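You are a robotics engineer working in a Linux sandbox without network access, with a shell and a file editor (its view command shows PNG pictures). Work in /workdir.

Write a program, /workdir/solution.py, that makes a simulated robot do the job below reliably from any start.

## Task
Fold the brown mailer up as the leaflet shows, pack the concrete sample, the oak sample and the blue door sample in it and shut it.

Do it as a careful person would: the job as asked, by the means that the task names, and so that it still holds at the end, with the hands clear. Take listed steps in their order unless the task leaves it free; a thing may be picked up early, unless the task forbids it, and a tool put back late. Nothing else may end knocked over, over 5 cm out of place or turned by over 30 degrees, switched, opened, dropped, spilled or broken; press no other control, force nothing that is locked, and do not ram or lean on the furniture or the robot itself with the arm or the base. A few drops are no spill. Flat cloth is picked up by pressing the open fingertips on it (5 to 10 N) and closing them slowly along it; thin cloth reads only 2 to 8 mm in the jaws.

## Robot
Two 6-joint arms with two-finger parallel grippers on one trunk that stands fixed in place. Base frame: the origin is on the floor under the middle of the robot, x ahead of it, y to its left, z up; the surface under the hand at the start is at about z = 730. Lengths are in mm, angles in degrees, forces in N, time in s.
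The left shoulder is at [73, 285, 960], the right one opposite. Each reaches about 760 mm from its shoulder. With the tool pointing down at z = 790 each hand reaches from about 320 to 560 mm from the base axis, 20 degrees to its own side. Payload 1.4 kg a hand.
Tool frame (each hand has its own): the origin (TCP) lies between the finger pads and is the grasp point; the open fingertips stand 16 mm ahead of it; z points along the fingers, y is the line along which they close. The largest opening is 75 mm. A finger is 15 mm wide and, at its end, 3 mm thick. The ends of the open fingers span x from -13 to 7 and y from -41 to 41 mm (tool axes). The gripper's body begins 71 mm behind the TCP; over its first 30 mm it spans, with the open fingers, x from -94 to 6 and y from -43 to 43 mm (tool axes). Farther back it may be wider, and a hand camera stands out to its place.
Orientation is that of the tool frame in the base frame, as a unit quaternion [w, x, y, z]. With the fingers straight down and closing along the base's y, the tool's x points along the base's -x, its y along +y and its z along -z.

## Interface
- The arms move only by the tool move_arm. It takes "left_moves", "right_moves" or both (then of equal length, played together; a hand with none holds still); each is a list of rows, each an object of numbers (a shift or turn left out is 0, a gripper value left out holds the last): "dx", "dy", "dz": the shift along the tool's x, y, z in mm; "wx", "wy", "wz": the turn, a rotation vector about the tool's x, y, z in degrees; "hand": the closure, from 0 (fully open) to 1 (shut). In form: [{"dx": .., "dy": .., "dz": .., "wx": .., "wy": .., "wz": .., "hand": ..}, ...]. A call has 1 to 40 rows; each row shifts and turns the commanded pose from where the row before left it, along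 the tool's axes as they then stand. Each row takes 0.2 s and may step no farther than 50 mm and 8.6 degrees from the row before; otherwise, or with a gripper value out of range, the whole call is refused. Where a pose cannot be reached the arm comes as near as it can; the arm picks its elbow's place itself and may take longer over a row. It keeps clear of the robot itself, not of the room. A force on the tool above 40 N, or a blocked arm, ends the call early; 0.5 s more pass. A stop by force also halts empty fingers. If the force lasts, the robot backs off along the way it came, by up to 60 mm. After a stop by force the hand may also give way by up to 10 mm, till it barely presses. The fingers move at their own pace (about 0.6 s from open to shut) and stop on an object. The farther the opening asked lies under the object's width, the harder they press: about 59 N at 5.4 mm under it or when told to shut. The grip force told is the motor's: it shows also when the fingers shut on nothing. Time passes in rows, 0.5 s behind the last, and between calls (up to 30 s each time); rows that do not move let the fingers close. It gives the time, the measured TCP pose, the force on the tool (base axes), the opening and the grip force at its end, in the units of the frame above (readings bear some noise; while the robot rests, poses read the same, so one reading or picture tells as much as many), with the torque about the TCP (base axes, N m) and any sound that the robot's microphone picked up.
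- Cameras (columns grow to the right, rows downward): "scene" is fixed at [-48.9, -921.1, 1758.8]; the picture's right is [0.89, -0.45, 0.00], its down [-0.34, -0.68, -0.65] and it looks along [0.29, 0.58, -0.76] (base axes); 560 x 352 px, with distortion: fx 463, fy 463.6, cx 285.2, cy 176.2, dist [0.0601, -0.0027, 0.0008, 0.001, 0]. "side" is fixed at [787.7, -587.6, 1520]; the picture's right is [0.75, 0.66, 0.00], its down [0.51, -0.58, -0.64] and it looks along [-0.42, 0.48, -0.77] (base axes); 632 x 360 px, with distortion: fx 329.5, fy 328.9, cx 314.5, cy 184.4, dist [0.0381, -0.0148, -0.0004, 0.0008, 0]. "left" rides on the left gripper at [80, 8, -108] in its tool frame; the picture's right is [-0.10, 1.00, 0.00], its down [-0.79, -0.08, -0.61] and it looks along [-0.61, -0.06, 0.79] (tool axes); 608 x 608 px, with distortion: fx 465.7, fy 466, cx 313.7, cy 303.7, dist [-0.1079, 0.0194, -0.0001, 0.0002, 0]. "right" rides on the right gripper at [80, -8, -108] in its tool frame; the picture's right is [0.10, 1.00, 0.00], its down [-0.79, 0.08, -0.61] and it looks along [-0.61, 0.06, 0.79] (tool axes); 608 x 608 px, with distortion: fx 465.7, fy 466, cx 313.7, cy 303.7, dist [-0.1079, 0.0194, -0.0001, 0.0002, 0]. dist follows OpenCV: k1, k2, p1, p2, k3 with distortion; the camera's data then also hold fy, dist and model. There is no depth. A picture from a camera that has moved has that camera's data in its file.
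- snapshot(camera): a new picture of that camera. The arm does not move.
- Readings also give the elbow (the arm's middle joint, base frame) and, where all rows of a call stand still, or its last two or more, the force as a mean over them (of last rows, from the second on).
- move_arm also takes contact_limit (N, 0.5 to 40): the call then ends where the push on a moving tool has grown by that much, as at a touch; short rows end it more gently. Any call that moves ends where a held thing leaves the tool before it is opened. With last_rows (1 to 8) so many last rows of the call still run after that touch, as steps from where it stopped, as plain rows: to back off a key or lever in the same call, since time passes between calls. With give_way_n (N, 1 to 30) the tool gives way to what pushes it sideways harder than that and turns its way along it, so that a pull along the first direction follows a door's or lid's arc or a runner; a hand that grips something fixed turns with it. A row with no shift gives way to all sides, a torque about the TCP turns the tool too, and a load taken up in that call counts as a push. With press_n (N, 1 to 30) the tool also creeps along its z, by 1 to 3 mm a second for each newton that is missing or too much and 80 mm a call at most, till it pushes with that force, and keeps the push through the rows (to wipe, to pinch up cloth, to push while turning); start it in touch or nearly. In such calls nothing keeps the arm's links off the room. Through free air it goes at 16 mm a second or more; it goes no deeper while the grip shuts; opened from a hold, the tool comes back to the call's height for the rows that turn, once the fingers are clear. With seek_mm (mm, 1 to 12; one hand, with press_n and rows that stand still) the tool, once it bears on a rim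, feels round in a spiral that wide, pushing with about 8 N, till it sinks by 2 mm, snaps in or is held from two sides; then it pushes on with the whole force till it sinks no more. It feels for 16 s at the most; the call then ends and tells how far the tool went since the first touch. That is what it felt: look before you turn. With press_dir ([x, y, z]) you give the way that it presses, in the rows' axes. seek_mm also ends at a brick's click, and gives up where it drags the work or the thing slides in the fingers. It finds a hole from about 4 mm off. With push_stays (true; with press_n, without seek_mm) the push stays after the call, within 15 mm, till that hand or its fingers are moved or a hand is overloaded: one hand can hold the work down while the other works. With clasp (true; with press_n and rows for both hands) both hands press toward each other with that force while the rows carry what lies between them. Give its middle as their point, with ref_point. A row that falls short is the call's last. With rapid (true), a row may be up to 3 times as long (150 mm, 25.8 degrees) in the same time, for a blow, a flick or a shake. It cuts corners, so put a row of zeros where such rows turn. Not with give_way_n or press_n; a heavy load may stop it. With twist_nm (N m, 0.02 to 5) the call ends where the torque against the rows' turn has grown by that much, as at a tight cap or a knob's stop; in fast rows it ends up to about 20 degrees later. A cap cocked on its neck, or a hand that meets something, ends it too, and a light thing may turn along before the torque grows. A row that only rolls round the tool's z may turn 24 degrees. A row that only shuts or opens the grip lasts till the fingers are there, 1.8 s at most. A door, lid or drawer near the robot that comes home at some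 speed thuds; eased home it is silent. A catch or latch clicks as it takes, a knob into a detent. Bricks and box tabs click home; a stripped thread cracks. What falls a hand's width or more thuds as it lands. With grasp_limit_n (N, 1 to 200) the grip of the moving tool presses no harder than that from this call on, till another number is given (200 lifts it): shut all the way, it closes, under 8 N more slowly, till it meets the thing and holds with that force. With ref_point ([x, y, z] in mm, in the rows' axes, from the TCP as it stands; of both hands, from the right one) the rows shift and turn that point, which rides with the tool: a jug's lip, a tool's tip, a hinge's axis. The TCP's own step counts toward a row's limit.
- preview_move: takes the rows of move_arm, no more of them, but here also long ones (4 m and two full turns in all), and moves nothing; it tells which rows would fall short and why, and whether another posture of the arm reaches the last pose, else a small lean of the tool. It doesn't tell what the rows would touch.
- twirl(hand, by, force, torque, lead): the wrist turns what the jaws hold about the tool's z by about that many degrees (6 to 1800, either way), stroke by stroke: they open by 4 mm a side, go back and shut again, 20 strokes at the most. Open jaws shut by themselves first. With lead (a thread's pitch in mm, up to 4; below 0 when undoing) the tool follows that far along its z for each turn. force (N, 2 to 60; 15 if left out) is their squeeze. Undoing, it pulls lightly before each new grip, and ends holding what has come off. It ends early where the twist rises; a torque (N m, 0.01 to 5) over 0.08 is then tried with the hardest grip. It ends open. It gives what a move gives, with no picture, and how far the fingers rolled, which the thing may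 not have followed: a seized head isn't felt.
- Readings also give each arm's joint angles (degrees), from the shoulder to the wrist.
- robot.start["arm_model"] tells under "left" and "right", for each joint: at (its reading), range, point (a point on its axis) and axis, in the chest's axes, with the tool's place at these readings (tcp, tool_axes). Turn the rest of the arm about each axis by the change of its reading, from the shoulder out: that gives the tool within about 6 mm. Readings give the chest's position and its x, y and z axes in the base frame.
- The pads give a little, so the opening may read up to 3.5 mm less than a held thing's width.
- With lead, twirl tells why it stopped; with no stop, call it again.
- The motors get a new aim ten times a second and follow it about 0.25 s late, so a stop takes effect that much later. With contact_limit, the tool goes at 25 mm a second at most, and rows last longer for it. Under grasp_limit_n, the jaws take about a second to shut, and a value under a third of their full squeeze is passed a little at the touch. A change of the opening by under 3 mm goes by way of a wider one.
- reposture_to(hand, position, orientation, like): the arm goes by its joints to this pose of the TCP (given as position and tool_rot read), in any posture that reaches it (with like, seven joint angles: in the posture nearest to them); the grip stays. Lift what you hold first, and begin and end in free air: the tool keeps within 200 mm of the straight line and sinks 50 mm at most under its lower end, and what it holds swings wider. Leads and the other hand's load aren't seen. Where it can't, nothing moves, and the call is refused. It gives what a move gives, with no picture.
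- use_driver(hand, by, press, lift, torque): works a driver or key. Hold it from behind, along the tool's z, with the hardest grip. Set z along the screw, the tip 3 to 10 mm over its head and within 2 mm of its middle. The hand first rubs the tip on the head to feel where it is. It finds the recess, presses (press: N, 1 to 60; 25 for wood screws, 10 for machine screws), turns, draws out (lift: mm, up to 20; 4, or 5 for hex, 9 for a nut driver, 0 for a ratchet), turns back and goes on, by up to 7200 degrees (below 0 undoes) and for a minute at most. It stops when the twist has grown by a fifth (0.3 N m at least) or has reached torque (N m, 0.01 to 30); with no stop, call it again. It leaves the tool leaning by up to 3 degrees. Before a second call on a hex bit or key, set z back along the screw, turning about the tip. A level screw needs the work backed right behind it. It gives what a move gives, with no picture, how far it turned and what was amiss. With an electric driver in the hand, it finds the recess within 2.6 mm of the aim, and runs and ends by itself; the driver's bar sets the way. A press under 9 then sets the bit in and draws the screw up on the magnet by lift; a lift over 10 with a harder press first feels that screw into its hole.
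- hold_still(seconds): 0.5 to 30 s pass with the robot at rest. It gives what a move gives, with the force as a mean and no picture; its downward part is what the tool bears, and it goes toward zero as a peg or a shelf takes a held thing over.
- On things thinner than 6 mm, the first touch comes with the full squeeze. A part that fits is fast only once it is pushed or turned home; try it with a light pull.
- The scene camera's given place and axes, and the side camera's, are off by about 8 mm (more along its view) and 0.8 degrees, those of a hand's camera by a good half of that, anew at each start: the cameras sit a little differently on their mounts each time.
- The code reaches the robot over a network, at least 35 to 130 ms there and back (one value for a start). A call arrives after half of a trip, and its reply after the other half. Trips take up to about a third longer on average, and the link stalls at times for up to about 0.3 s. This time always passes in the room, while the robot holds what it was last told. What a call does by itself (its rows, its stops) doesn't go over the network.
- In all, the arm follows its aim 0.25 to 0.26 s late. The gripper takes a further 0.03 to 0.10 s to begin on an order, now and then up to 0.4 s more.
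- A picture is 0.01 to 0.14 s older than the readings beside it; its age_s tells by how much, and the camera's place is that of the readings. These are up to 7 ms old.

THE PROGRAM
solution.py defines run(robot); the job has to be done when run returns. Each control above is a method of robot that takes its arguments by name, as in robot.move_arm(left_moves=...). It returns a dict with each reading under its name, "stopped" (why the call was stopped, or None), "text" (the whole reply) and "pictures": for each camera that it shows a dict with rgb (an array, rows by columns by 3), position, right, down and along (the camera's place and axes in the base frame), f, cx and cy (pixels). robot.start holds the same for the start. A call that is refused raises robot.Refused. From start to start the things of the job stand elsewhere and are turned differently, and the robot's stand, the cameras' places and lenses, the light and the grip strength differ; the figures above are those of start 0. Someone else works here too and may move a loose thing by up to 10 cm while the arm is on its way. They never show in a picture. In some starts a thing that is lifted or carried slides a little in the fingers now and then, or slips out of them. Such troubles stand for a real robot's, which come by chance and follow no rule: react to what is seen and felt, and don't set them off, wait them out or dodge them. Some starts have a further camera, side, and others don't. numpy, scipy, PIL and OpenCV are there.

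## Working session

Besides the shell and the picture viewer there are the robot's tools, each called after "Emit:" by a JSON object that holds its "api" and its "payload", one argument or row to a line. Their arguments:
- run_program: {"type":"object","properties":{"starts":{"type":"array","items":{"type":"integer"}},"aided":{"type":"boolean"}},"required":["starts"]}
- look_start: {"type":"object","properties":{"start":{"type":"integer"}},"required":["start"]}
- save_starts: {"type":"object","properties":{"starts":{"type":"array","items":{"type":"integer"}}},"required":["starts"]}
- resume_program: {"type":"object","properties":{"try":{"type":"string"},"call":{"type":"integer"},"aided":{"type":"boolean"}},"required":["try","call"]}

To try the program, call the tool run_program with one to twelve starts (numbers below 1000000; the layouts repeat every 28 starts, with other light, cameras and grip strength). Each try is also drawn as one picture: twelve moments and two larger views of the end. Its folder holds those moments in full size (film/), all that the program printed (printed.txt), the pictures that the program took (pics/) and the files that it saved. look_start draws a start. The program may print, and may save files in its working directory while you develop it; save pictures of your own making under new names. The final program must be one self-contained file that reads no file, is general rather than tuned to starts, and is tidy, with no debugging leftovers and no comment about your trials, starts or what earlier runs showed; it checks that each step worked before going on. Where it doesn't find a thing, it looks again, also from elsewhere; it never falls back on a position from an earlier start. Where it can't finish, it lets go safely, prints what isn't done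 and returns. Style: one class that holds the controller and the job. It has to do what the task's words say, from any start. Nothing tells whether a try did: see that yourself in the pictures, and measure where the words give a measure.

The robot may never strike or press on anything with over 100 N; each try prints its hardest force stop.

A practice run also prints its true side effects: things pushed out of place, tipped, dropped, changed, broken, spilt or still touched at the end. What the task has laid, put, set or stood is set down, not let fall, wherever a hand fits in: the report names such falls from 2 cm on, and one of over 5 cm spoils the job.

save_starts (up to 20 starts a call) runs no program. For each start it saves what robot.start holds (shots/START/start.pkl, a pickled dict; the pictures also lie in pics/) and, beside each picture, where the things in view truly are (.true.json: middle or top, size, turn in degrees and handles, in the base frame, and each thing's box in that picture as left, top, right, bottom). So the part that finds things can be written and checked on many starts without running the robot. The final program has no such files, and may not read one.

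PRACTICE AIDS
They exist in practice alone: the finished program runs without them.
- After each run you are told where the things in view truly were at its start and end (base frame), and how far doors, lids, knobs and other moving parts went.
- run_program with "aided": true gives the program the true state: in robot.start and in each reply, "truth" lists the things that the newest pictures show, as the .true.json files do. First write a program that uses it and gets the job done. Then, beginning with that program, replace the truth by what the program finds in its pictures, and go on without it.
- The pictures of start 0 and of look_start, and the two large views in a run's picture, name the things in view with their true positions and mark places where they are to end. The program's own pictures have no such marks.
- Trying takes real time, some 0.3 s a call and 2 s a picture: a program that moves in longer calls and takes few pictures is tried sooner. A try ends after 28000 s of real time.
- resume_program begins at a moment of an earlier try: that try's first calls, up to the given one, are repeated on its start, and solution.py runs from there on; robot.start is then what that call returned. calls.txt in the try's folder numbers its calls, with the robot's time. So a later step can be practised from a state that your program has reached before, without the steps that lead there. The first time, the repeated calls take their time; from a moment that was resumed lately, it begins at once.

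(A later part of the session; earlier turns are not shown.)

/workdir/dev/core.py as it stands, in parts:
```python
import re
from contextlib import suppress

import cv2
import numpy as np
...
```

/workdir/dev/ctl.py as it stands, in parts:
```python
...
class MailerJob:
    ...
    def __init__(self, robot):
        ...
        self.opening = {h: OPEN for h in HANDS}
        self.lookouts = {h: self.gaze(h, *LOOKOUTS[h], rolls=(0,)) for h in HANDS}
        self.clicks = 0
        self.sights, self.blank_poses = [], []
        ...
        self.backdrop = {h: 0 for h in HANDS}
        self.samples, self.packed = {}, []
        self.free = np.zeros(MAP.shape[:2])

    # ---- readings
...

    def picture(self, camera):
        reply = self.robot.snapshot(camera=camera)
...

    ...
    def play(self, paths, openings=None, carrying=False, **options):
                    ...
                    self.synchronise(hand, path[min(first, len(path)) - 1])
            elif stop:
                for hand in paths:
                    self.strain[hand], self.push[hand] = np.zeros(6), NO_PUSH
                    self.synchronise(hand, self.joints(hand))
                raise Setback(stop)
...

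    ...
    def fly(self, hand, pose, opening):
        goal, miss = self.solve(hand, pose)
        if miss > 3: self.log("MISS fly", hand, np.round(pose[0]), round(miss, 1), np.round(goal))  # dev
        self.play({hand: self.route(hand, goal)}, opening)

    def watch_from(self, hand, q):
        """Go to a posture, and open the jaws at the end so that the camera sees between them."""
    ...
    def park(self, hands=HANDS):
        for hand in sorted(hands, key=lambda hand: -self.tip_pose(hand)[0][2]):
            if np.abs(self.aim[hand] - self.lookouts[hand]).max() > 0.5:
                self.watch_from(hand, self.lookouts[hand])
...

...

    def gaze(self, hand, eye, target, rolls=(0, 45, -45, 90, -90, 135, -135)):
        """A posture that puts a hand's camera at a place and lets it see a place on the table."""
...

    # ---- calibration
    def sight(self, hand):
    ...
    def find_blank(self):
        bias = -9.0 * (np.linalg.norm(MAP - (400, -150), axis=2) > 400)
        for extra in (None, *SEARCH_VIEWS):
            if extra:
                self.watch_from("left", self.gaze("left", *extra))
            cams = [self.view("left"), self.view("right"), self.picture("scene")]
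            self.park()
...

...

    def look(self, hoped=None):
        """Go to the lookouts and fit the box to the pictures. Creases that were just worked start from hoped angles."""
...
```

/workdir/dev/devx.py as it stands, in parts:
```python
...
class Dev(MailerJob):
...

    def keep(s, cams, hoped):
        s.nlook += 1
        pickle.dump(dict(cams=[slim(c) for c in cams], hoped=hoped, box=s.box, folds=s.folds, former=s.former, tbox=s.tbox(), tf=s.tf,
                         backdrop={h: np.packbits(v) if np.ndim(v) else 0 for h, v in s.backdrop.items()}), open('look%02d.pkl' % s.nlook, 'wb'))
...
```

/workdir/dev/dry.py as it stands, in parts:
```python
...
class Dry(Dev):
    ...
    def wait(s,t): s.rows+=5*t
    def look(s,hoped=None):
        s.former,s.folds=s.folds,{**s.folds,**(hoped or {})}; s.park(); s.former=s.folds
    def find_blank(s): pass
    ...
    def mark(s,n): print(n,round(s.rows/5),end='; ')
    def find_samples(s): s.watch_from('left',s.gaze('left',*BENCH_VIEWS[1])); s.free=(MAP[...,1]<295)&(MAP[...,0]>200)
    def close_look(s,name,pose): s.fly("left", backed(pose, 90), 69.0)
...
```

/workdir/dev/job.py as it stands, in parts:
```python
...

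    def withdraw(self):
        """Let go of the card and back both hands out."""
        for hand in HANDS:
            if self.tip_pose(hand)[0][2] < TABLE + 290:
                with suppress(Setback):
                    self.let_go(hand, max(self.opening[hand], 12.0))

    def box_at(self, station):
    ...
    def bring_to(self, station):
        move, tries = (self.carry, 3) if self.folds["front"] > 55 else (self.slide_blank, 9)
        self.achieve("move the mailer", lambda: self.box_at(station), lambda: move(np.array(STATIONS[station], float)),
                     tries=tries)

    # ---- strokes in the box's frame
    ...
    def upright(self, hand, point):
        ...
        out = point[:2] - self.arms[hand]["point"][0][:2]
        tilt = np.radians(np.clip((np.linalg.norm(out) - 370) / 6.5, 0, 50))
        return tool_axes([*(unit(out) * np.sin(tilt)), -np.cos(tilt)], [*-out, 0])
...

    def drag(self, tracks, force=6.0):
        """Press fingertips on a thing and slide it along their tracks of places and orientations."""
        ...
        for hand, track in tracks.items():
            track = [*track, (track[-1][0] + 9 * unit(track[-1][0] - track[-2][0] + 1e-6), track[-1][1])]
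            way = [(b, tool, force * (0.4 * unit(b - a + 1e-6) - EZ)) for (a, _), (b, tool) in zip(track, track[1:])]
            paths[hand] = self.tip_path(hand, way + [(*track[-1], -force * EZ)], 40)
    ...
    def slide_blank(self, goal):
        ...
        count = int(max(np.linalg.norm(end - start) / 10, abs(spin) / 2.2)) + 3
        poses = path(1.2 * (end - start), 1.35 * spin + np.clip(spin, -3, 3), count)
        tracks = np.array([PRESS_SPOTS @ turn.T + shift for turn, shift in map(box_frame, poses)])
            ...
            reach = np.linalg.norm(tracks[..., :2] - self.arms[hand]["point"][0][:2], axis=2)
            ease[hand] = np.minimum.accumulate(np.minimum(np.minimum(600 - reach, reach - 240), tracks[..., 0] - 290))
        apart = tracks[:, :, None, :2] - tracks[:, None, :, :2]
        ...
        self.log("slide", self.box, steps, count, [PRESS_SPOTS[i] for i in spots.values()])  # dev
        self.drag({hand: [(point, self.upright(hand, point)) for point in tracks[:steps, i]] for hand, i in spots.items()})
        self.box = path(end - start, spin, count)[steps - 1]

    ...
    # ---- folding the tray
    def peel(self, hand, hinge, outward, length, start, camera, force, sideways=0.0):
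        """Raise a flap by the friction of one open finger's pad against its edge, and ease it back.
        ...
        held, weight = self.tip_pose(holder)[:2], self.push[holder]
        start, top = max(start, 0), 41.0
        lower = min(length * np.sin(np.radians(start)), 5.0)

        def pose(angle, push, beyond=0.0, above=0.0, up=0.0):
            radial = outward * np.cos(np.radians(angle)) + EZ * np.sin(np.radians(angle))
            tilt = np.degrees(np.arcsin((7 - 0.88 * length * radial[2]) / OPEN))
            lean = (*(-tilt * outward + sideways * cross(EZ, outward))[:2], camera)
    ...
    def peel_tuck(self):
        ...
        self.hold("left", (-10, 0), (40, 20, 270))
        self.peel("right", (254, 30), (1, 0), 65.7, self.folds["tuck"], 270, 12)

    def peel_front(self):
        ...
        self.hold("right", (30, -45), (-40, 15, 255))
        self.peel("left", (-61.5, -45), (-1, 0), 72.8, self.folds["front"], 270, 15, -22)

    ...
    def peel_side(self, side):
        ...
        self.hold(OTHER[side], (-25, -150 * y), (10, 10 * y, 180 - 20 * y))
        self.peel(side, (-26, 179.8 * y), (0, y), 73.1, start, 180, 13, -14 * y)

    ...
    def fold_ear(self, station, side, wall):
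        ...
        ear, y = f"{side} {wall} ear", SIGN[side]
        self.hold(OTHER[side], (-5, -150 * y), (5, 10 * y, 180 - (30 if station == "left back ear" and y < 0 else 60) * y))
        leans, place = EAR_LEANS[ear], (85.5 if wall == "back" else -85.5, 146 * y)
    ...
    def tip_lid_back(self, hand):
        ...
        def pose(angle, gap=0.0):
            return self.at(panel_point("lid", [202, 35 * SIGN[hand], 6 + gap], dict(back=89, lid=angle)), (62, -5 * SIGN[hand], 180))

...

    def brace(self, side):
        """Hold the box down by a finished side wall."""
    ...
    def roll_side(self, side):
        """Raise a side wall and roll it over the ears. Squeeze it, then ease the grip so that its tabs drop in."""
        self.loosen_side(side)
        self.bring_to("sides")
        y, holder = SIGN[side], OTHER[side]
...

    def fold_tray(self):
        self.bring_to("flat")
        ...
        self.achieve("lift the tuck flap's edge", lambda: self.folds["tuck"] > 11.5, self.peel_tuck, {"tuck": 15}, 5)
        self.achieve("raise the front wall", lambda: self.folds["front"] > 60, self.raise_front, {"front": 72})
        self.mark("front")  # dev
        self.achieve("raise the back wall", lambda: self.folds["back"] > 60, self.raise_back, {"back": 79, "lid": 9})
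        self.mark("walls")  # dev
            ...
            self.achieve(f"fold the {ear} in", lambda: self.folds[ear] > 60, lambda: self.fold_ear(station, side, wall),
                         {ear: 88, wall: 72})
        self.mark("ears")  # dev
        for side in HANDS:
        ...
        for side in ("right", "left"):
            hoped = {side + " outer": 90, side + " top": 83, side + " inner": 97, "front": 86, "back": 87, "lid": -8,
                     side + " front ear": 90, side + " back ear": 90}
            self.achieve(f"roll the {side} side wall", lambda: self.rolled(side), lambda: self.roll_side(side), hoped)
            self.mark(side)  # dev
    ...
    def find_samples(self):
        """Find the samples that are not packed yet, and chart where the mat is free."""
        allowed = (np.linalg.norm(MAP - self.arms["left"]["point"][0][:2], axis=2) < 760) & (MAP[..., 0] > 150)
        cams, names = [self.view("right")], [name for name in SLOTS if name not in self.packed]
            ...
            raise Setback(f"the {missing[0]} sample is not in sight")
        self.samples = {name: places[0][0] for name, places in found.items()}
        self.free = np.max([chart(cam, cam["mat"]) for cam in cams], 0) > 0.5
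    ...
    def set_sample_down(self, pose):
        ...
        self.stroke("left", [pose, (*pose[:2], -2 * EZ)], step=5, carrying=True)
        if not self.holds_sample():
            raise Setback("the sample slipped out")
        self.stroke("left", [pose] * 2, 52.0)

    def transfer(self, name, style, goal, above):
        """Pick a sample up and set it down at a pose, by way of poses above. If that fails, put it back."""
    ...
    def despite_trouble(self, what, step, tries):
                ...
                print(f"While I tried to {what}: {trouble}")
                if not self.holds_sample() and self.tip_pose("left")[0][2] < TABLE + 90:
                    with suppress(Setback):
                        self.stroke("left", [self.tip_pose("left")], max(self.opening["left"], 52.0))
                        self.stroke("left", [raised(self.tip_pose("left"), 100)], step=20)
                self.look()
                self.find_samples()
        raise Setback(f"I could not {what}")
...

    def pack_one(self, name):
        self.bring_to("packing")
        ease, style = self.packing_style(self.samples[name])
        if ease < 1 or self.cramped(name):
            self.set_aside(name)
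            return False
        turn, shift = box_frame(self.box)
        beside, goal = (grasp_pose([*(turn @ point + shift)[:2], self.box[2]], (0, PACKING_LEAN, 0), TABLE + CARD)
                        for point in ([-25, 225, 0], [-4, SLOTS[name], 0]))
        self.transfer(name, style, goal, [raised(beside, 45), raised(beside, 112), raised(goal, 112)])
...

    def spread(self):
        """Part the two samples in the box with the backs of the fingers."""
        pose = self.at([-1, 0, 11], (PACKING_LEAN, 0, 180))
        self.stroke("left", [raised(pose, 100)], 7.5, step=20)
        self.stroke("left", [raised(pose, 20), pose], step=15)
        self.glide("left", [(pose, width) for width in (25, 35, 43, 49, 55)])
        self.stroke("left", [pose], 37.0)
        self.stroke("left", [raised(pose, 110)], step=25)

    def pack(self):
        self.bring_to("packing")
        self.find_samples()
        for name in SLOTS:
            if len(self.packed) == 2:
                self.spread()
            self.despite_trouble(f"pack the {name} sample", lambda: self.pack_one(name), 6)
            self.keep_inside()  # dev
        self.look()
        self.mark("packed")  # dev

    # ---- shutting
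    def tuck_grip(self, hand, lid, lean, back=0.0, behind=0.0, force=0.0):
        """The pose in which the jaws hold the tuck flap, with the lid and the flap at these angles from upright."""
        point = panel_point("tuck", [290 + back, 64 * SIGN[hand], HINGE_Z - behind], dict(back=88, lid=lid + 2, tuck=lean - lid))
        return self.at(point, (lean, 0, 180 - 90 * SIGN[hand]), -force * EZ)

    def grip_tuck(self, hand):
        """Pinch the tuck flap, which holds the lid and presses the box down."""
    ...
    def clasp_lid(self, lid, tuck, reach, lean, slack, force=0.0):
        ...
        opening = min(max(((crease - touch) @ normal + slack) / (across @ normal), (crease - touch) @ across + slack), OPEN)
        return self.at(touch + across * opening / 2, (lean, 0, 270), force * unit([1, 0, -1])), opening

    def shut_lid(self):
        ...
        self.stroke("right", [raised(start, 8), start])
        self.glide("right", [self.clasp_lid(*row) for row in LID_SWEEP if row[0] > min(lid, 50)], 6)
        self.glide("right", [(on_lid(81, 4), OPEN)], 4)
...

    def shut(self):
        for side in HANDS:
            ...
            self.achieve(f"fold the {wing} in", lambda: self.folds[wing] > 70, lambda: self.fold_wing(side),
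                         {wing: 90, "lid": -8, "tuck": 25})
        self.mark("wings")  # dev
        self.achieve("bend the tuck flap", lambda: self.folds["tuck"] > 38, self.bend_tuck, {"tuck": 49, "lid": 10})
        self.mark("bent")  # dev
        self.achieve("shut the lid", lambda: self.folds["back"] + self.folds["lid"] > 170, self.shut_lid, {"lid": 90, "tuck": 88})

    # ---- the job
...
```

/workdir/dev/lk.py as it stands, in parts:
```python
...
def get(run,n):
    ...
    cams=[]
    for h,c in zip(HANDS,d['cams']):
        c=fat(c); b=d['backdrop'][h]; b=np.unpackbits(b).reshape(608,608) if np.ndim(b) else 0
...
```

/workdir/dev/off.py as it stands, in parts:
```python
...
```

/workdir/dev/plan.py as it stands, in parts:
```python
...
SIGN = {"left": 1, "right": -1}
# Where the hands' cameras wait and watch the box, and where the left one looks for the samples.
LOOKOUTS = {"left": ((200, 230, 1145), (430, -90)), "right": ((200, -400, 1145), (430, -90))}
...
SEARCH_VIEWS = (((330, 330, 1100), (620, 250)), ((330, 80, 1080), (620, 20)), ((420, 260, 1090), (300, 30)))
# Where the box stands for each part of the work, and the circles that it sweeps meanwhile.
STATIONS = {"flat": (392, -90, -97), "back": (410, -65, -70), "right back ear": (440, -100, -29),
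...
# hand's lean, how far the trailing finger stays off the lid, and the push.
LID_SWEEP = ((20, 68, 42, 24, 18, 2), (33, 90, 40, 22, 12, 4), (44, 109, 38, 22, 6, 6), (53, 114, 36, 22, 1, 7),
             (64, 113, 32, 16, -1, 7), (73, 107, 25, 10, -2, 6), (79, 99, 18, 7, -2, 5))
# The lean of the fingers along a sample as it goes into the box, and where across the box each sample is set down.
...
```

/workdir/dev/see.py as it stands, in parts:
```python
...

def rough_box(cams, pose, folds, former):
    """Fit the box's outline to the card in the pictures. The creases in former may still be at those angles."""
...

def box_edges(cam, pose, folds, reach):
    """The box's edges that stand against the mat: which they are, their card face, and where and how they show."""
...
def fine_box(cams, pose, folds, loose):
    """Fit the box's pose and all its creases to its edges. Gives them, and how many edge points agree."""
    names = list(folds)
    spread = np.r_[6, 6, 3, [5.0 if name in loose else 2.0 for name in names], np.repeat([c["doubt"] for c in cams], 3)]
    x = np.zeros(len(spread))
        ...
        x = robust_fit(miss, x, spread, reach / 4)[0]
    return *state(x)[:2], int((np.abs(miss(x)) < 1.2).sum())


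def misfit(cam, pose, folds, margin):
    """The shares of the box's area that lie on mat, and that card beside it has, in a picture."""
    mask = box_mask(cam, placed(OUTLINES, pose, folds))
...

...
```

```bash
cd /workdir/dev; python - <<'E'
s=open('job.py').read()
s=s.replace("tilt = np.radians(np.clip((np.linalg.norm(out) - 370) / 6.5, 0, 50))","tilt = np.radians(np.clip((np.linalg.norm(out) - 440) / 5.5, 0, 50))")
s=s.replace("def drag(self, tracks, force=6.0):","def drag(self, tracks, force):")
s=s.replace('''            track = [*track, (track[-1][0] + 9 * unit(track[-1][0] - track[-2][0] + 1e-6), track[-1][1])]
            way = [(b, tool, force * (0.4 * unit(b - a + 1e-6) - EZ))''','''            track = [*track, (track[-1][0] + 6 * unit(track[-1][0] - track[-2][0] + 1e-6), track[-1][1])]
            way = [(b, tool, force * (0.5 * unit(b - a + 1e-6) - EZ))''')
s=s.replace("poses = path(1.2 * (end - start), 1.35 * spin + np.clip(spin, -3, 3), count)","poses = path(1.2 * (end - start), 1.25 * spin + np.clip(spin, -2, 2), count)")
s=s.replace("np.minimum(np.minimum(600 - reach, reach - 240), tracks[..., 0] - 290))","np.minimum(np.minimum(570 - reach, reach - 240), tracks[..., 0] - 300))")
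s=s.replace("for hand, i in spots.items()})\n        self.box = path","for hand, i in spots.items()}, 12)\n        self.box = path")
open('job.py','w').write(s)
s=open('see.py').read()
a=s.index('def rough_box'); b=s.index('def box_edges')
s=s[:a]+'''def rough_box(cams, pose, folds, former, roam=False):
    """Fit the box's outline to the card in the pictures. The creases in former may still be at those angles.

    With roam, the box may stand a hand's width away."""
    views = [shrunk(cam, cam["card"] - cam["mat"], box_frame(pose)[1]) for cam in cams]
    hoped, before = (np.array(list(angles.values())) for angles in (folds, {**folds, **former}))
    worked = np.array([name in former for name in folds])
    low, high = np.minimum(hoped, before) - 25, np.maximum(hoped, before) + 20

    def score(x):
        if (x[3:] < low).any() or (x[3:] > high).any():
            return -np.inf
        outlines = placed(OUTLINES, x[:3], dict(zip(folds, x[3:])))
        return sum(total(layer, box_mask(cam, outlines)) for cam, layer in views) - 4 * np.abs(x[3:] - hoped).sum()

    def fit(share):
        shifts = list(product(range(-120, 121, 40), range(-120, 121, 40), (-24, 0, 24))) if roam else [(0, 0, 0)]
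        x = max((np.r_[pose + shift, hoped + (before - hoped) * share] for shift in shifts), key=score)
        x = climb(score, x, np.r_[2, 2, 0.7, 0 * worked], (12, 5))[0]
        return climb(score, x, np.r_[2, 2, 0.7, 2 * worked], (8, 3, 1))

    x = max(map(fit, (0, 0.5, 1) if np.abs(hoped - before).max() > 15 else (0,)), key=lambda result: result[1])[0]
    return x[:3], dict(zip(folds, x[3:]))


'''+s[b:]
s=s.replace("[5.0 if name in loose else 2.0 for name in names]","[5.0 if name in loose else 1.5 for name in names]")
s=s.replace('''    """Fit the box's pose and all its creases to its edges. Gives them, and how many edge points agree."""''','''    """Fit the box's pose and its loose creases to its edges. Gives them, and how many edge points agree."""''')
s=s.replace('''    return *state(x)[:2], int((np.abs(miss(x)) < 1.2).sum())''','''    pose, fitted, _ = state(x)
    return pose, {**folds, **{name: fitted[name] for name in loose}}, int((np.abs(miss(x)) < 1.2).sum())''')
open('see.py','w').write(s)
s=open('core.py').read()
s=s.replace("from contextlib import suppress\n","from contextlib import suppress\nfrom itertools import product\n")
open('core.py','w').write(s)
E
cat > ev.py <<'E'
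exec(open('/workdir/dev/lk.py').read())
import sys
for run in sys.argv[1:]:
    folds={n:0. for n in PANELS if n!='floor'}; print('==',run); T=0; M=[]
    for n in range(1,len(glob.glob(glob.glob('/workdir/runs/%s*'%run)[0]+'/look*.pkl'))+1):
        d=get(run,n); cams=d['cams']; hoped=dict(d['hoped']); t0=time.time()
        if run.startswith('063'):
            if not hoped and folds['front']>55 and d['tf']['front']>84: hoped={'front':86}
            if hoped=={'front':72}: hoped={'front':85,'left front ear':-12,'right front ear':-12}
            if 'back' in hoped and len(hoped)==2 and 'lid' in hoped: hoped['tuck']=16
            if 'lid' in hoped and 'tuck' in hoped and 'back' not in hoped: hoped['back']=89
        pose,f=rough_box(cams,d['box'],{**folds,**hoped},{k:folds[k] for k in hoped})
        pose,folds,ag=fine_box(cams,pose,f,hoped); T+=time.time()-t0
        e=' '.join('%s=%.0f%+.0f'%(ABBR(k),v,folds[k]-v) for k,v in d['tf'].items() if abs(folds[k]-v)>6)
        o=d['tbox']-pose; m=np.array([misfit(c,pose,folds,4) for c in cams]).ravel()*100; M.append(m)
        if e or np.abs(o).max()>7 or m.max()>1.5: print(n,np.r_[o[:2],wrap(o[2])].round(),ag,m,e,'|',*map(ABBR,hoped if len(hoped)<4 else []))
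    print('s/look',round(T/n,1),np.median(M,0))
E
(python ev.py 063_start0 063_start4 063_start5 > /tmp/e1.txt 2>&1 &) ; python ev.py 063_start23 063_start26 063_start7 > /tmp/e2.txt 2>&1; sleep 8; cat /tmp/e1.txt /tmp/e2.txt | cut -c1-170
```

```text
== 063_start0
9 [-4. -1. -0.] 551 [0.  0.  0.1 0. ] lid=12-7 tuck=16+7 | back lid tuck
10 [-5. -0. -0.] 146 [0.5 0.8 0.4 5.1] back=71+11 lid=10-6 tuck=15+8 | front
11 [-5. -1.  0.] 356 [0.1 0.1 0.2 0.3] lid=10-6 tuck=15+8 | Rbe back
12 [-5. -0.  0.] 184 [0.1 0.1 0.1 0.4] lid=10-6 tuck=15+8 | Lfe front
13 [-5. -2.  1.] 311 [0.  0.3 0.1 0.3] tuck=15+8 | front
14 [-5. -2.  1.] 217 [0.1 0.3 0.  0.3] tuck=15+8 | Rfe front
15 [-5. -3.  0.] 192 [0.1 0.3 0.1 0.3] Lfe=71+18 tuck=15+8 | Lbe back
16 [-6. -2.  0.] 246 [0.1 0.3 0.1 0.1] Lfe=71+18 tuck=15+8 | front
17 [-5. -1.  1.] 348 [0.1 0.2 0.1 0.1] Lfe=71+18 tuck=15+8 | Li
18 [-6. -1.  1.] 159 [0.1 0.3 0.1 0.3] Lfe=72+17 tuck=15+8 | Li
19 [-6. -1.  1.] 322 [0.1 0.3 0.1 0.1] Lfe=72+17 tuck=15+8 | Ri
20 [-6. -0.  1.] 196 [0.  0.3 0.1 0.1] Lfe=72+17 tuck=15+8 | Ri
21 [-5. -1. -0.] 145 [0.  0.8 0.  0.1] Lfe=72+17 tuck=13+10 |
22 [-6. -2.  0.] 408 [0.  0.2 0.  0.6] Lfe=72+17 tuck=13+10 | front
23 [-6. -2. -0.] 518 [0.  0.9 0.  0.4] tuck=13+10 Ri=91+6 |
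24 [-5. -2. -0.] 460 [0.  0.4 0.  0. ] tuck=13+10 Ri=91+6 | front
25 [-5. -3. -0.] 546 [1.  0.4 1.  0. ] tuck=13+10 Ri=91+6 | front
26 [-5. -2.  0.] 383 [1.1 0.2 0.9 0. ] Ri=91+6 |
27 [-6. -3.  0.] 554 [0.8 0.2 0.5 0. ] Ri=91+6 |
28 [-5. -3. -0.] 445 [0.6 0.2 0.6 0. ] Ri=91+6 | front
29 [-5. -2.  0.] 541 [1.  0.  0.7 0. ] Ri=91+6 | tuck lid back
30 [-5. -2. -0.] 426 [0. 0. 0. 0.] lid=82+7 tuck=96-8 Ri=91+6 | lid tuck back
s/look 0.9 [0.1 0.2 0.1 0. ]
== 063_start4
11 [-2.  2. -0.] 218 [0.1 0.2 0.  2.1] back=74+7 | front
16 [-2.  1.  0.] 125 [0.1 0.5 0.  0.1] Lfe=70+19 | Lbe back
17 [-3.  1. -0.] 103 [0.  0.5 0.1 0.1] Lfe=70+19 | front
18 [-3.  2. -0.] 83 [0.  0.7 0.  0. ] Lfe=70+19 | Li
19 [-3.  2. -0.] 206 [0.  0.7 0.1 0. ] Lfe=70+19 | Li
20 [-4.  1.  0.] 98 [0.1 0.7 0.1 0. ] Lfe=70+19 | Ri
21 [-3.  2.  0.] 104 [0.  0.6 0.1 0. ] Lfe=70+19 | Ri
22 [-4. -0. -0.] 257 [0.  0.2 0.  0.2] Lfe=70+19 Rt=1-6 Ri=11+8 |
23 [-3.  1. -0.] 158 [0.  0.2 0.  0.3] Lfe=70+19 |
24 [-4.  0.  1.] 147 [0.  0.3 0.  0.2] Lfe=70+19 |
s/look 0.9 [0.1 0.2 0.  0. ]
== 063_start5
11 [-0.  3.  0.] 391 [0.1 0.3 6.1 2.3] back=73+7 | front
16 [0. 2. 0.] 162 [0.  0.5 0.  0. ] Lfe=72+17 | Lbe back
17 [-2.  3. -0.] 271 [0.  0.2 2.4 0. ] Lfe=72+17 | front
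24 [ 2.  1. -0.] 459 [0.  1.6 0.5 0. ] Rt=36+46 Ro=89-19 Ri=69+28 Rbe=88+7 tuck=12+7 |
25 [-2.  3. -0.] 186 [0.1 1.1 0.  3.7] Rt=35+46 Ro=48+22 Ri=69+28 Rbe=88+8 tuck=12+7 front=86-11 | front
26 [-3.  4. -0.] 86 [0.1 0.9 2.6 0.4] Rt=35+23 Ri=69+6 tuck=12+7 |
27 [-2.  2.  1.] 321 [0.  0.6 0.5 0.1] Rt=32+10 Ri=62-8 Rbe=89+6 tuck=12+7 |
s/look 0.8 [0.  0.2 0.1 0. ]
== 063_start23
11 [ 1. -1.  0.] 345 [0. 0. 0. 0.] lid=11-7 tuck=16+7 | back lid tuck
12 [-1. -1. -0.] 178 [0.1 0.1 0.1 1.9] back=76+7 lid=11-7 tuck=16+7 | front
13 [-1. -0. -0.] 169 [0.  0.  0.1 0. ] lid=11-7 tuck=16+7 | Rbe back
14 [-1. -0. -0.] 214 [0. 0. 0. 0.] lid=11-7 tuck=16+7 | Lfe front
15 [-1. -1. -0.] 512 [0.1 0.  0.  0. ] lid=10-6 tuck=16+7 | front
16 [-0. -2. -0.] 235 [0.1 0.1 0.  0. ] lid=10-6 tuck=16+7 | Rfe front
17 [-2. -2. -1.] 174 [0.1 0.2 0.  0. ] Lfe=73+15 lid=10-6 tuck=16+7 | Lbe back
18 [-3. -1. -0.] 260 [0.  0.  0.1 0. ] Lfe=73+15 tuck=16+7 | front
19 [-2. -1. -0.] 80 [0.  0.1 0.1 0.1] Lfe=73+15 tuck=16+7 | Li
20 [-2. -1. -0.] 84 [0.  0.1 0.1 0. ] Lfe=73+15 tuck=16+7 | Li
21 [-2. -1. -1.] 79 [0.  0.2 0.1 0.1] Lfe=73+15 tuck=16+7 | Ri
22 [-2. -1. -0.] 92 [0.  0.2 0.1 0. ] Lfe=73+15 tuck=16+7 | Ri
23 [-2. -1. -0.] 294 [0.  0.3 0.1 0. ] Lfe=73+15 tuck=16+7 | Ri
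24 [-2. -1. -0.] 114 [0.  0.3 0.  0. ] Lfe=73+15 tuck=16+7 | Ri
25 [-2. -1. -0.] 89 [0.  0.2 0.1 0.1] Lfe=73+15 tuck=16+7 | Ri
26 [-2. -1. -0.] 268 [0.  0.4 0.  0. ] Rt=77+7 Lfe=73+15 tuck=14+9 |
27 [-2. -1. -0.] 371 [0.  0.2 0.  0. ] Rt=76+7 tuck=14+9 |
28 [-1. -2.  0.] 508 [0.  0.  0.  0.2] Rt=76+7 Ri=103-6 tuck=14+9 | front
29 [-1. -1.  0.] 622 [0.3 0.  0.8 0.2] Rt=76+7 Ri=103-6 tuck=14+9 | front
30 [-0. -1. -0.] 507 [0.  0.  0.3 0. ] Rt=76+7 Ri=103-6 |
31 [-1. -3.  0.] 335 [0.  0.  0.3 0. ] Rt=76+7 Ri=103-6 |
32 [-0. -3. -0.] 304 [0.2 0.  0.7 0. ] front=86-14 Rt=76+7 Ri=103-6 | front
33 [-1. -2.  0.] 140 [0.3 0.  0.8 0. ] front=86-14 Rt=75+8 Ri=103-6 | tuck lid back
34 [-0. -1. -0.] 354 [0.6 0.  1.1 0. ] front=86-14 Rt=74+10 Ri=104-7 | lid tuck back
35 [-1. -2.  0.] 587 [0.3 0.  0.6 0. ] front=86-14 Rt=68+15 Ri=106-9 | lid tuck back
s/look 0.9 [0.1 0.  0.1 0. ]
== 063_start26
1 [-2. -1.  1.] 373 [1.7 1.6 0.2 0.1]  |
14 [-1. -2.  0.] 441 [0.  0.  0.1 0. ] Rfe=-11-6 | front Lfe Rfe
15 [-1. -2.  1.] 344 [0.  0.  0.1 0. ] Rfe=-11-6 | front
16 [-0. -2.  1.] 326 [0.  0.  0.1 0. ] Rfe=-11-6 | back lid tuck
17 [-2. -2.  1.] 341 [0.1 0.5 0.4 4.5] Rfe=-11-6 back=74+8 | front
18 [-1. -3.  1.] 74 [52.1  6.9  0.2  0.1] Rbe=90+18 Rfe=-11-6 | Rbe back
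19 [-1. -2.  1.] 260 [0.  0.5 0.1 0.1] Rbe=90+18 Rfe=-10-6 | Lfe front
20 [-1. -3.  0.] 448 [0. 0. 0. 0.] Rbe=90+18 Rfe=-10-6 | front
21 [-1. -3.  0.] 243 [0.1 0.1 0.  0. ] Rbe=90+18 | Rfe front
22 [-2. -3.  0.] 206 [0.  0.1 0.  0. ] Rbe=90+18 Lfe=71+20 | Lbe back
23 [-2. -3.  1.] 396 [0.  0.2 0.1 0. ] Rbe=90+18 Lfe=71+20 | front
24 [-1. -3.  1.] 74 [0.  0.2 0.1 0. ] Rbe=90+18 Lfe=71+20 | Li
25 [-2. -2.  1.] 240 [0.  0.2 0.1 0. ] Rbe=90+18 Lfe=71+20 | Li
26 [-2. -2.  1.] 195 [0.  0.2 0.1 0. ] Rbe=90+18 front=80+8 Lfe=71+20 | Ri
27 [-2. -3.  1.] 157 [0.  0.2 0.1 0. ] Rbe=90+18 front=80+8 Lfe=71+20 | Ri
28 [-2. -3.  1.] 85 [0.  0.2 0.1 0. ] Rbe=90+18 front=80+8 Lfe=72+19 | Ri
29 [-2. -4.  1.] 175 [0. 0. 0. 0.] Rbe=90+7 front=80+7 Lfe=72+19 |
30 [ 1. -5. -0.] 73 [0.  0.4 0.  0. ] Ri=65+32 tuck=14+8 Ro=89-7 Lfe=72+19 |
31 [ 0. -4.  0.] 232 [0.  0.5 0.  0.1] Ri=65+32 Rt=37+18 tuck=14+8 Ro=46+37 Lfe=72+19 | front
32 [-1. -3.  0.] 367 [0.  0.8 0.  3.3] Ri=65+32 Rt=37+18 tuck=14+8 Ro=46+37 front=86-8 Lfe=72+19 | front
33 [-2. -2.  1.] 325 [0.1 0.4 0.  0.8] Ri=65+49 Rt=37+65 tuck=14+8 Ro=33+20 Lfe=72+19 |
s/look 0.9 [0.  0.  0.1 0. ]
== 063_start7
s/look 0.5 [0.  0.3 0.  0. ]
```

```bash
cd /workdir/dev; cat > ev2.py <<'E'
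exec(open('/workdir/dev/lk.py').read())
import sys
src=open('see.py').read()
pen,sp,keepall,relax=float(sys.argv[1]),float(sys.argv[2]),int(sys.argv[3]),int(sys.argv[4])
src=src.replace('- 4 * np.abs(x[3:] - hoped).sum()','- %g * np.abs(x[3:] - hoped).sum()'%pen).replace('else 1.5 for name','else %g for name'%sp)
if keepall: src=src.replace('for name in loose}}','for name in fitted}}')
exec(src)
E_={}; P=[]
for run,last in (('063_start0',29),('063_start4',24),('063_start5',23),('063_start23',33),('063_start26',17)):
    folds={n:0. for n in PANELS if n!='floor'}
    for n in range(6,last+1):
        d=get(run,n); cams=d['cams']; hoped=dict(d['hoped'])
        if n==6 and not hoped: folds.update(d['tf'])
        if n==6: folds.update({k:d['former'][k] for k in folds})
        if not hoped and folds['front']>55 and d['tf']['front']>84: hoped={'front':86}
        if hoped=={'front':72}: hoped={'front':85,'left front ear':-12,'right front ear':-12}
        if 'lid' in hoped and 'tuck' in hoped and 'back' not in hoped: hoped['back']=89
        if hoped.get('back')==79: hoped={'back':78,'lid':11}
        if 'left back ear' in hoped and len(hoped)==2: hoped['left front ear']=72
        if relax and folds['back']>50: hoped={'back':folds['back'],**hoped}
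        pose,f=rough_box(cams,d['box'],{**folds,**hoped},{k:folds[k] for k in hoped})
        pose,folds,ag=fine_box(cams,pose,f,hoped)
        for k,v in d['tf'].items():
            if abs(v)>3: E_.setdefault(k,[]).append(folds[k]-v)
        if folds['back']>50: P.append(panel_point('tuck',[290,0,0],folds)[0]-panel_point('tuck',[290,0,0],{**folds,**d['tf']})[0])
print(sys.argv[1:],' '.join('%s %.1f/%.0f'%(ABBR(k),np.sqrt(np.mean(np.square(v))),np.abs(v).max()) for k,v in E_.items()),'| tuckX %.1f %.1f/%.0f'%(np.mean(P),np.std(P),np.abs(P).max()))
E
(for a in "4 1.5 0 1" "25 1.5 0 1" "60 1.5 0 1"; do python ev2.py $a; done > /tmp/e1.txt 2>&1 &) ; for a in "4 1.2 1 0" "25 1.2 1 1" "60 1.2 1 1"; do python ev2.py $a; done > /tmp/e2.txt 2>&1; sleep 8; cat /tmp/e1.txt /tmp/e2.txt | cut -c1-330
```

```text
['4', '1.5', '0', '1'] front 2.8/14 tuck 4.6/11 Lfe 4.7/17 Rfe 2.1/6 back 1.7/3 lid 1.8/3 Rbe 1.6/5 Lbe 0.9/4 Li 2.7/4 Ri 4.7/6 Ro 1.0/1 Rt 5.8/8 Lt 3.3/4 Lo 1.5/2 Lw 1.5/2 Rw 1.6/2 | tuckX -1.1 3.1/7
['25', '1.5', '0', '1'] front 1.9/6 tuck 4.7/11 Lfe 4.7/17 Rfe 1.8/5 back 1.7/3 lid 1.8/3 Rbe 1.5/5 Lbe 1.0/4 Li 2.7/4 Ri 5.0/10 Ro 1.0/1 Rt 6.0/8 Lt 3.3/4 Lo 1.5/2 Lw 1.4/2 Rw 1.7/2 | tuckX -1.0 3.1/7
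['60', '1.5', '0', '1'] front 1.9/6 tuck 4.7/11 Lfe 5.0/18 Rfe 1.7/5 back 1.8/3 lid 1.9/3 Rbe 1.4/4 Lbe 0.9/3 Li 2.7/4 Ri 27.1/86 Ro 1.0/1 Rt 6.0/8 Lt 3.3/4 Lo 1.5/2 Lw 1.4/2 Rw 1.8/2 | tuckX -1.0 3.2/7
['4', '1.2', '1', '0'] front 2.8/14 tuck 3.8/10 Lfe 4.8/18 Rfe 1.9/5 back 2.2/4 lid 2.6/4 Rbe 2.2/5 Lbe 1.0/5 Li 2.9/6 Ri 4.9/8 Ro 1.8/2 Rt 6.0/8 Lt 3.4/4 Lo 1.4/2 Lw 1.7/2 Rw 1.6/2 | tuckX -1.5 2.6/6
['25', '1.2', '1', '1'] front 2.0/6 tuck 3.8/10 Lfe 4.8/18 Rfe 1.2/3 back 2.1/4 lid 2.5/4 Rbe 2.1/5 Lbe 1.0/5 Li 2.9/6 Ri 7.2/25 Ro 1.8/2 Rt 6.0/8 Lt 3.4/4 Lo 1.4/2 Lw 1.6/2 Rw 1.7/2 | tuckX -1.4 2.6/6
['60', '1.2', '1', '1'] front 2.0/6 tuck 3.9/10 Lfe 4.8/18 Rfe 1.1/3 back 2.1/4 lid 2.5/4 Rbe 2.0/4 Lbe 1.0/5 Li 3.0/6 Ri 27.2/86 Ro 1.8/2 Rt 6.0/8 Lt 3.4/4 Lo 1.4/2 Lw 1.6/2 Rw 1.7/2 | tuckX -1.4 2.6/6
```

```bash
cd /workdir/dev; python - <<'E'
def sub(s,a,b,n=1):
    assert s.count(a)>=1,a
    return s.replace(a,b) if n==0 else s.replace(a,b,n)
s=open('see.py').read()
s=sub(s,'- 4 * np.abs(x[3:] - hoped).sum()','- 8 * np.abs(x[3:] - hoped).sum()')
s=sub(s,'''    """Fit the box's pose and its loose creases to its edges. Gives them, and how many edge points agree."""''','''    """Fit the box's pose and its loose creases to its edges."""''')
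s=sub(s,''', int((np.abs(miss(x)) < 1.2).sum())\n\n\ndef misfit''','''\n\n\ndef misfit''')
s=sub(s,'np.repeat([c["doubt"] for c in cams], 3)]','[0.15] * 3 * len(cams)]')
a=s.index('def misfit'); b=s.index('def sample_layers')
s=s[:a]+'''def misfit(cam, pose, folds):
    """How much of the box would lie on mat in a picture, or how much card beside it, as a share of its area."""
    mask = box_mask(cam, placed(OUTLINES, pose, folds))
    inner, wider = 1 - grow(1 - mask, 4), grow(mask, 4)
    wrong = max(total(cam["mat"], inner), total(cam["card"], grow(wider, 12) - wider))
    return wrong / max(total(cam["card"] + cam["mat"], mask), 500)


'''+s[b:]
open('see.py','w').write(s)

s=open('plan.py').read()
a=s.index("# Where the hands' cameras wait"); b=s.index("# Where the box stands")
s=s[:a]+'''# The joint postures from which the hands' cameras watch the box, and those from which the left one scans the bench.
LOOKOUTS = {"left": np.array([37.0, -8, 90, 77, 84, -16]), "right": np.array([-6.0, -17, 97, 84, 72, -57])}
BENCH_VIEWS = np.array([[40.0, -10, 110, 80, 90, 45], [20, -20, 115, 75, 110, 85], [5, -20, 80, 80, 65, 100],
                        [0, -20, 115, 75, 90, -100], [-15, -20, 90, 75, 85, -100], [30, 5, 75, 70, 85, 0]])
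'''+s[b:]
s=sub(s,'''LID_SWEEP = ((20, 68, 42, 24, 18, 2), (33, 90, 40, 22, 12, 4), (44, 109, 38, 22, 6, 6), (53, 114, 36, 22, 1, 7),
             (64, 113, 32, 16, -1, 7), (73, 107, 25, 10, -2, 6), (79, 99, 18, 7, -2, 5))''','''LID_SWEEP = ((20, 68, 42, 24, 18, 1), (33, 90, 40, 22, 12, 2), (44, 109, 38, 22, 6, 3), (53, 114, 36, 22, 1, 3),
             (64, 113, 32, 16, -1, 3), (73, 107, 25, 10, -2, 3), (79, 99, 18, 7, -2, 2))''')
open('plan.py','w').write(s)

s=open('ctl.py').read()
s=sub(s,'''        self.lookouts = {h: self.gaze(h, *LOOKOUTS[h], rolls=(0,)) for h in HANDS}\n''','')
s=sub(s,'self.lookouts[','LOOKOUTS[',0)
a=s.index('    def gaze('); b=s.index('    # ---- calibration')
s=s[:a]+s[b:]
s=sub(s,'''        for extra in (None, *SEARCH_VIEWS):
            if extra:
                self.watch_from("left", self.gaze("left", *extra))
''','''        for view in (LOOKOUTS["left"], *BENCH_VIEWS[::-1]):
            self.watch_from("left", view)
''')
s=sub(s,'''        if miss > 3: self.log("MISS fly", hand, np.round(pose[0]), round(miss, 1), np.round(goal))  # dev
''','''        if miss > 3: self.log("MISS fly", hand, np.round(pose[0]), round(miss, 1), np.round(goal))  # dev
        if miss > 15:
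            raise Setback("a place is out of reach")
''')
s=sub(s,'''            elif stop:
''','''            elif stop:
                self.log("STOP", self.now["text"][:400].replace("\\n", " "))  # dev
''')
s=sub(s,'''        self.samples, self.packed = {}, []
''','''        self.samples, self.packed = {}, []
        self.locked, self.lid_gap = set(), np.inf
''')
a=s.index('    def look(self')
s=s[:a]+'''    def look(self, hoped=None, hands=HANDS):
        """Go to the lookouts and fit the box to the pictures. Creases that were just worked start from hoped angles.

        If it fits badly, take new pictures and let it stand elsewhere, then also let all its creases go."""
        hoped = {**{wall: self.folds[wall] for wall in ("front", "back") if self.folds[wall] > 50}, **(hoped or {})}
        self.former, self.folds = self.folds, {**self.folds, **hoped}
        self.park(hands)
        fits = []
        for loose, doubt in ((hoped, 1.0), (hoped, 1.3), (self.folds, 2.0)):
            cams = [self.view(hand) for hand in hands]
            cams = [dict(cam, card=cam["card"] * (1 - self.backdrop[hand])) for hand, cam in zip(hands, cams)]
            self.keep(cams, hoped, hands)  # dev
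            fit = rough_box(cams, self.box, self.folds, {name: self.former[name] for name in loose}, roam=bool(fits))
            fit = fine_box(cams, *fit, loose)
            fits.append((doubt * max(misfit(cam, *fit) for cam in cams), *fit))
            if fits[-1][0] < 0.045:
                break
        error, self.box, self.folds = min(fits, key=lambda fit: fit[0])
        self.former = self.folds
        self.compare(np.array([100 * fit[0] for fit in fits]), hoped)  # dev
        if error > 0.4:
            raise Setback("the mailer is not in sight")
'''
open('ctl.py','w').write(s)

s=open('devx.py').read()
s=sub(s,'def keep(s, cams, hoped):','def keep(s, cams, hoped, hands):')
s=sub(s,'hoped=hoped, box','hoped=hoped, hands=hands, box')
open('devx.py','w').write(s)
s=open('lk.py').read()
s=sub(s,"zip(HANDS,d['cams'])","zip(d.get('hands',HANDS),d['cams'])")
open('lk.py','w').write(s)

s=open('job.py').read()
s=sub(s,'''        move, tries = (self.carry, 3) if self.folds["front"] > 55 else (self.slide_blank, 9)
        self.achieve("move the mailer", lambda: self.box_at(station), lambda: move(np.array(STATIONS[station], float)),
                     tries=tries)
''','''        move, hoped, tries = (self.carry, {"front": 86}, 3) if self.folds["front"] > 55 else (self.slide_blank, {}, 12)
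        self.achieve("move the mailer", lambda: self.box_at(station), lambda: move(np.array(STATIONS[station], float)),
                     hoped, tries)
''')
s=sub(s,'def peel(self, hand, hinge, outward, length, start, camera, force, sideways=0.0):','def peel(self, hand, hinge, outward, length, start, top, camera, force, sideways=0.0):')
s=sub(s,'''        start, top = max(start, 0), 41.0
        lower = min(length * np.sin(np.radians(start)), 5.0)
''','''        start = np.clip(start, 0, 25)
        lower = np.clip(length * np.sin(np.radians(start)) - 1, 0, 8)
''')
s=sub(s,'np.arcsin((7 - 0.88 * length * radial[2]) / OPEN)','np.arcsin((max(lower, 5) + 2 - 0.88 * length * radial[2]) / OPEN)')
s=sub(s,'self.folds["tuck"], 270, 12)','self.folds["tuck"], 41, 270, 12)')
s=sub(s,'self.folds["front"], 270, 15, -22)','self.folds["front"], 41, 270, 15, -22)')
s=sub(s,'73.1, start, 180, 13, -14 * y)','73.1, start, 48, 180, 13, -14 * y)')
s=sub(s,'[202, 35 * SIGN[hand], 6 + gap]','[202, 55 * SIGN[hand], 6 + gap]')
a=s.index('    def brace(self'); b=s.index('    def fold_tray')
s=s[:a]+'''    def straddle(self, side):
        self.fly(side, backed(self.astride(side, 22), 105), 40.0)
        self.stroke(side, [self.astride(side, 22)], step=20)

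    def brace(self, side):
        """Pinch a side wall that the fingers straddle, and press it down."""
        self.stroke(side, [self.astride(side, 21)] * 5, SHUT, grasp_limit_n=22)
        self.stroke(side, [self.astride(side, 20, 16)])

    def lock(self, side, clicks):
        """Squeeze a rolled wall, then draw it down with an easy grip, till its tabs are heard to click in."""
        for height in (26, 23, 20, 23):
            self.steer(side, [(self.astride(side, height), self.opening[side])] * 2)
            self.stroke(side, [self.astride(side, height)], SHUT, grasp_limit_n=200)
            self.stroke(side, [self.astride(side, height - 6, 3)] * 4, SHUT, grasp_limit_n=5)
            self.stroke(side, [self.astride(side, height - 6)] * 4, 11.0)
            if self.clicks > clicks:
                self.locked.add(side)
                break
        self.brace(side)

    def rolled(self, side):
        return self.folds[side + " outer"] > 78 and self.folds[side + " top"] + self.folds[side + " inner"] > 150

    def roll_side(self, side):
        """Raise a side wall, roll it over the ears and lock it, while the other hand holds the box."""
        if not self.rolled(side):
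            self.loosen_side(side, 9.0)
        self.bring_to("sides")
        y, holder, clicks = SIGN[side], OTHER[side], self.clicks
        if holder in self.locked:
            self.straddle(holder)
            self.brace(holder)
        else:
            self.grip_ear(holder)
        if self.folds["lid"] > -3:
            self.tip_lid_back(side)
        self.look({"back": 87, "lid": -5, holder + " back ear": 88}, [side])
        if self.rolled(side):
            self.straddle(side)
        else:
            self.slip_under(side, (0, 249 * y), (0, y), (20, -48 * y, 180))
            self.steer(side, [self.fork(side, *row) for row in ROLL_SWEEP])
        self.lock(side, clicks)
        self.let_go(holder)
        self.let_go(side)

    def loosen_side(self, side, height):
        self.achieve(f"lift the {side} side's edge", lambda: self.edge_height(side) > height, lambda: self.peel_side(side),
                     {side + " inner": 12}, 4)

'''+s[b:]
s=sub(s,'self.raise_front, {"front": 72})','self.raise_front,\n                     {"front": 85, "left front ear": -12, "right front ear": -12})')
s=sub(s,'{"back": 79, "lid": 9}','{"back": 78, "lid": 11}')
s=sub(s,'''                         {ear: 88, wall: 72})
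''','''                         {ear: 88, wall: 72, **({"left front ear": 72} if ear == "left back ear" else {})})
''')
s=sub(s,'''            self.loosen_side(side)
        self.mark("peeled")''','''            with suppress(Setback):
                self.loosen_side(side, 13.5)
        self.mark("peeled")''')
s=sub(s,'"lid": -8,\n                     side + " front ear"','"lid": -5,\n                     side + " front ear"')
s=sub(s,'lambda: self.rolled(side), lambda: self.roll_side(side), hoped)','lambda: side in self.locked and self.rolled(side),\n                         lambda: self.roll_side(side), hoped)')
a=s.index('        allowed = (np.linalg.norm(MAP'); b=s.index('        self.samples = {name: places[0][0]')
s=s[:a]+'''        reach = np.linalg.norm(MAP - self.arms["left"]["point"][0][:2], axis=2)
        allowed = (reach < 730) & (MAP[..., 0] > 150) & (MAP[..., 1] < 470)
        cams, names = [self.view("right")], [name for name in SLOTS if name not in self.packed]
        for count, view in enumerate(BENCH_VIEWS, 1):
            self.watch_from("left", view)
            cams.append(self.view("left"))
            if count < 4:
                continue
            found = {name: search_sample(cams, SAMPLE_COLOURS[name], (self.box, self.folds), allowed) for name in names}
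            self.keep_samples(cams, found)  # dev
            if all(places and places[0][1] > 0.6 for places in found.values()):
                break
        missing = [name for name, places in found.items() if not places or places[0][1] < 0.45]
        if missing:
            raise Setback(f"the {missing[0]} sample is not in sight")
'''+s[b:]
s=sub(s,'''        if not self.holds_sample():
            raise Setback("the sample slipped out")
''','''        if not self.holds_sample():
            raise Setback("the sample slipped out")
        if self.height_over("left", pose) > 9:
            raise Setback("the sample rests on something")
''')
s=sub(s,'''    def withdraw(self):
        """Let go of the card and back both hands out."""
        for hand in HANDS:
''','''    def withdraw(self):
        """Let go of the card and back both hands out."""
        self.empty_hand()
        for hand in HANDS:
''')
s=sub(s,'''    def transfer(self''','''    def empty_hand(self):
        """Lower a sample that is still held till it rests on something, and open the fingers round it."""
        if self.holds_sample():
            tip, tool, _ = self.tip_pose("left")
            with suppress(Setback):
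                self.stroke("left", [(np.r_[tip[:2], TABLE + 5], tool, NO_PUSH)], step=6, carrying=True, contact_limit=20)
            with suppress(Setback):
                self.stroke("left", [self.tip_pose("left")] * 2, 54.0)

    def transfer(self''')
s=sub(s,'''                if not self.holds_sample() and self.tip_pose("left")[0][2] < TABLE + 90:
''','''                self.empty_hand()
                if self.tip_pose("left")[0][2] < TABLE + 90:
''')
s=sub(s,'''    def pack_one(self, name):
        self.bring_to("packing")
        ease, style = self.packing_style(self.samples[name])
        if ease < 1 or self.cramped(name):
            self.set_aside(name)
            return False
''','''    def pack_one(self, name):
        self.bring_to("packing")
        ease, style = self.packing_style(self.samples[name])
        if ease < 1 or self.cramped(name):
            self.set_aside(name)
            return False
        if len(self.packed) == 2:
            self.spread()
''')
s=sub(s,'[-4, SLOTS[name], 0]))','[0, SLOTS[name], 0]))')
a=s.index('    def spread(self)'); b=s.index('        self.look()\n        self.mark("packed")')
s=s[:a]+'''    def spread(self):
        """Part the two samples in the box with the backs of the fingers."""
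        pose = self.at([1, 0, 11], (PACKING_LEAN, 0, 180))
        self.fly("left", raised(pose, 100), 7.5)
        self.stroke("left", [raised(pose, 20), pose], step=15)
        self.glide("left", [(pose, width) for width in (25, 35, 42, 47, 51)])
        self.stroke("left", [pose], 37.0)
        self.stroke("left", [raised(pose, 110)], step=25)

    def gather(self):
        """Draw the outer samples toward the middle one, so that the lid's wings find room beside them."""
        pose = self.at([-4, 0, 19], (20, 0, 180))
        self.fly("left", raised(pose, 100), OPEN)
        self.stroke("left", [raised(pose, 12)], step=20)
        self.stroke("left", [pose, (*pose[:2], -12 * EZ)], step=5)
        self.stroke("left", [(*pose[:2], -12 * EZ)] * 2, 56.0)
        self.stroke("left", [pose, raised(pose, 110)], step=20)

    def pack(self):
        self.bring_to("packing")
        self.find_samples()
        for name in SLOTS:
            self.despite_trouble(f"pack the {name} sample", lambda: self.pack_one(name), 6)
            self.keep_inside()  # dev
        self.despite_trouble("draw the samples together", lambda: self.gather() or True, 2)
        self.keep_inside()  # dev
'''+s[b:]
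s=sub(s,'''return self.at(touch + across * opening / 2, (lean, 0, 270)''','''return self.at(touch + across * opening / 2 + 3 * EX, (lean, 0, 270)''')
s=sub(s,'''self.glide("right", [self.clasp_lid(*row) for row in LID_SWEEP if row[0] > min(lid, 50)], 6)''','''self.steer("right", [self.clasp_lid(*row) for row in LID_SWEEP if row[0] > min(lid, 50)])''')
s=sub(s,'''    def shut(self):''','''    def press_lid(self):
        """Press the lid home near its front edge, and feel how far above its seat it stays."""
        pose = self.at([-40, 0, 76], (0, 0, 270))
        self.fly("right", raised(pose, 55), SHUT)
        self.stroke("right", [raised(pose, 16), pose, (*pose[:2], -(12 if np.isinf(self.lid_gap) else 22) * EZ)], step=6)
        self.wait(DWELL)
        self.stroke("right", [(*pose[:2], -3 * EZ)])
        self.lid_gap = self.height_over("right", pose)
        self.log("gap", self.lid_gap)  # dev
        self.lift_off(["right"])

    def lid_down(self):
        return self.folds["back"] + self.folds["lid"] > 166

    def close_lid(self):
        self.achieve("bring the lid down", self.lid_down, self.shut_lid, {"back": 89, "lid": 90, "tuck": 88})
        self.press_lid()

    def shut(self):''')
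s=sub(s,'{wing: 90, "lid": -8, "tuck": 25})','{wing: 88, "back": 88, "lid": -6, "tuck": 25})')
s=sub(s,'{"tuck": 49, "lid": 10})','{"back": 90, "lid": 8, "tuck": 49})')
s=sub(s,'''        self.achieve("shut the lid", lambda: self.folds["back"] + self.folds["lid"] > 170, self.shut_lid, {"lid": 90, "tuck": 88})
''','''        self.achieve("shut the lid", lambda: self.lid_down() and self.lid_gap < 5, self.close_lid, {"lid": 90, "tuck": 88})
''')
open('job.py','w').write(s)
s=open('ctl.py').read()
s=sub(s,'''    def picture(self''','''    def height_over(self, hand, pose):
        return self.tip_at(hand, self.joints(hand))[0][2] - pose[0][2]

    def picture(self''')
open('ctl.py','w').write(s)
s=open('dry.py').read()
s=sub(s,"def look(s,hoped=None):","def lacking(s,h,a=0): s.clicks+=1; return NO_PUSH\n    def look(s,hoped=None,hands=HANDS):")
s=sub(s,"s.park(); s.former","s.park(hands); s.former")
s=sub(s,"s.gaze('left',*BENCH_VIEWS[1])","BENCH_VIEWS[3]")
open('dry.py','w').write(s)
E
python dry.py 0 5 2>&1 | tail -20 | cut -c1-250
```

```text
start 0
sighted 5; cleared 63; flat 125; front 204; walls 254; ears 411; peeled 470; right 530; left 579; packed 658; wings 716; bent 739; The mailer is folded, packed and shut.
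795 s sim 12 s cpu
start 5
sighted 5;     nudge oak [193. 134. -78.] [ 95.3 -55.    0. ] [np.float64(22.496508705493685), np.float64(46.113070123120266)]
cleared 51; flat 93; front 171; walls 222; ears 378; peeled 437; right 498; left 546; packed 629; wings 688; bent 710; The mailer is folded, packed and shut.
767 s sim 13 s cpu
```

```bash
cd /workdir/dev; python - <<'E'
s=open('job.py').read()
a='''            self.steer(side, [(self.astride(side, height), self.opening[side])] * 2)
'''
assert a in s
s=s.replace(a,'''            self.stroke(side, [self.astride(side, height)], step=6)
''')
open('job.py','w').write(s)
E
cat > x.py <<'E'


def run(robot):
    d = Dev(robot); d.go(d.work)
E
python build.py x.py
```

```text
(no output)
```

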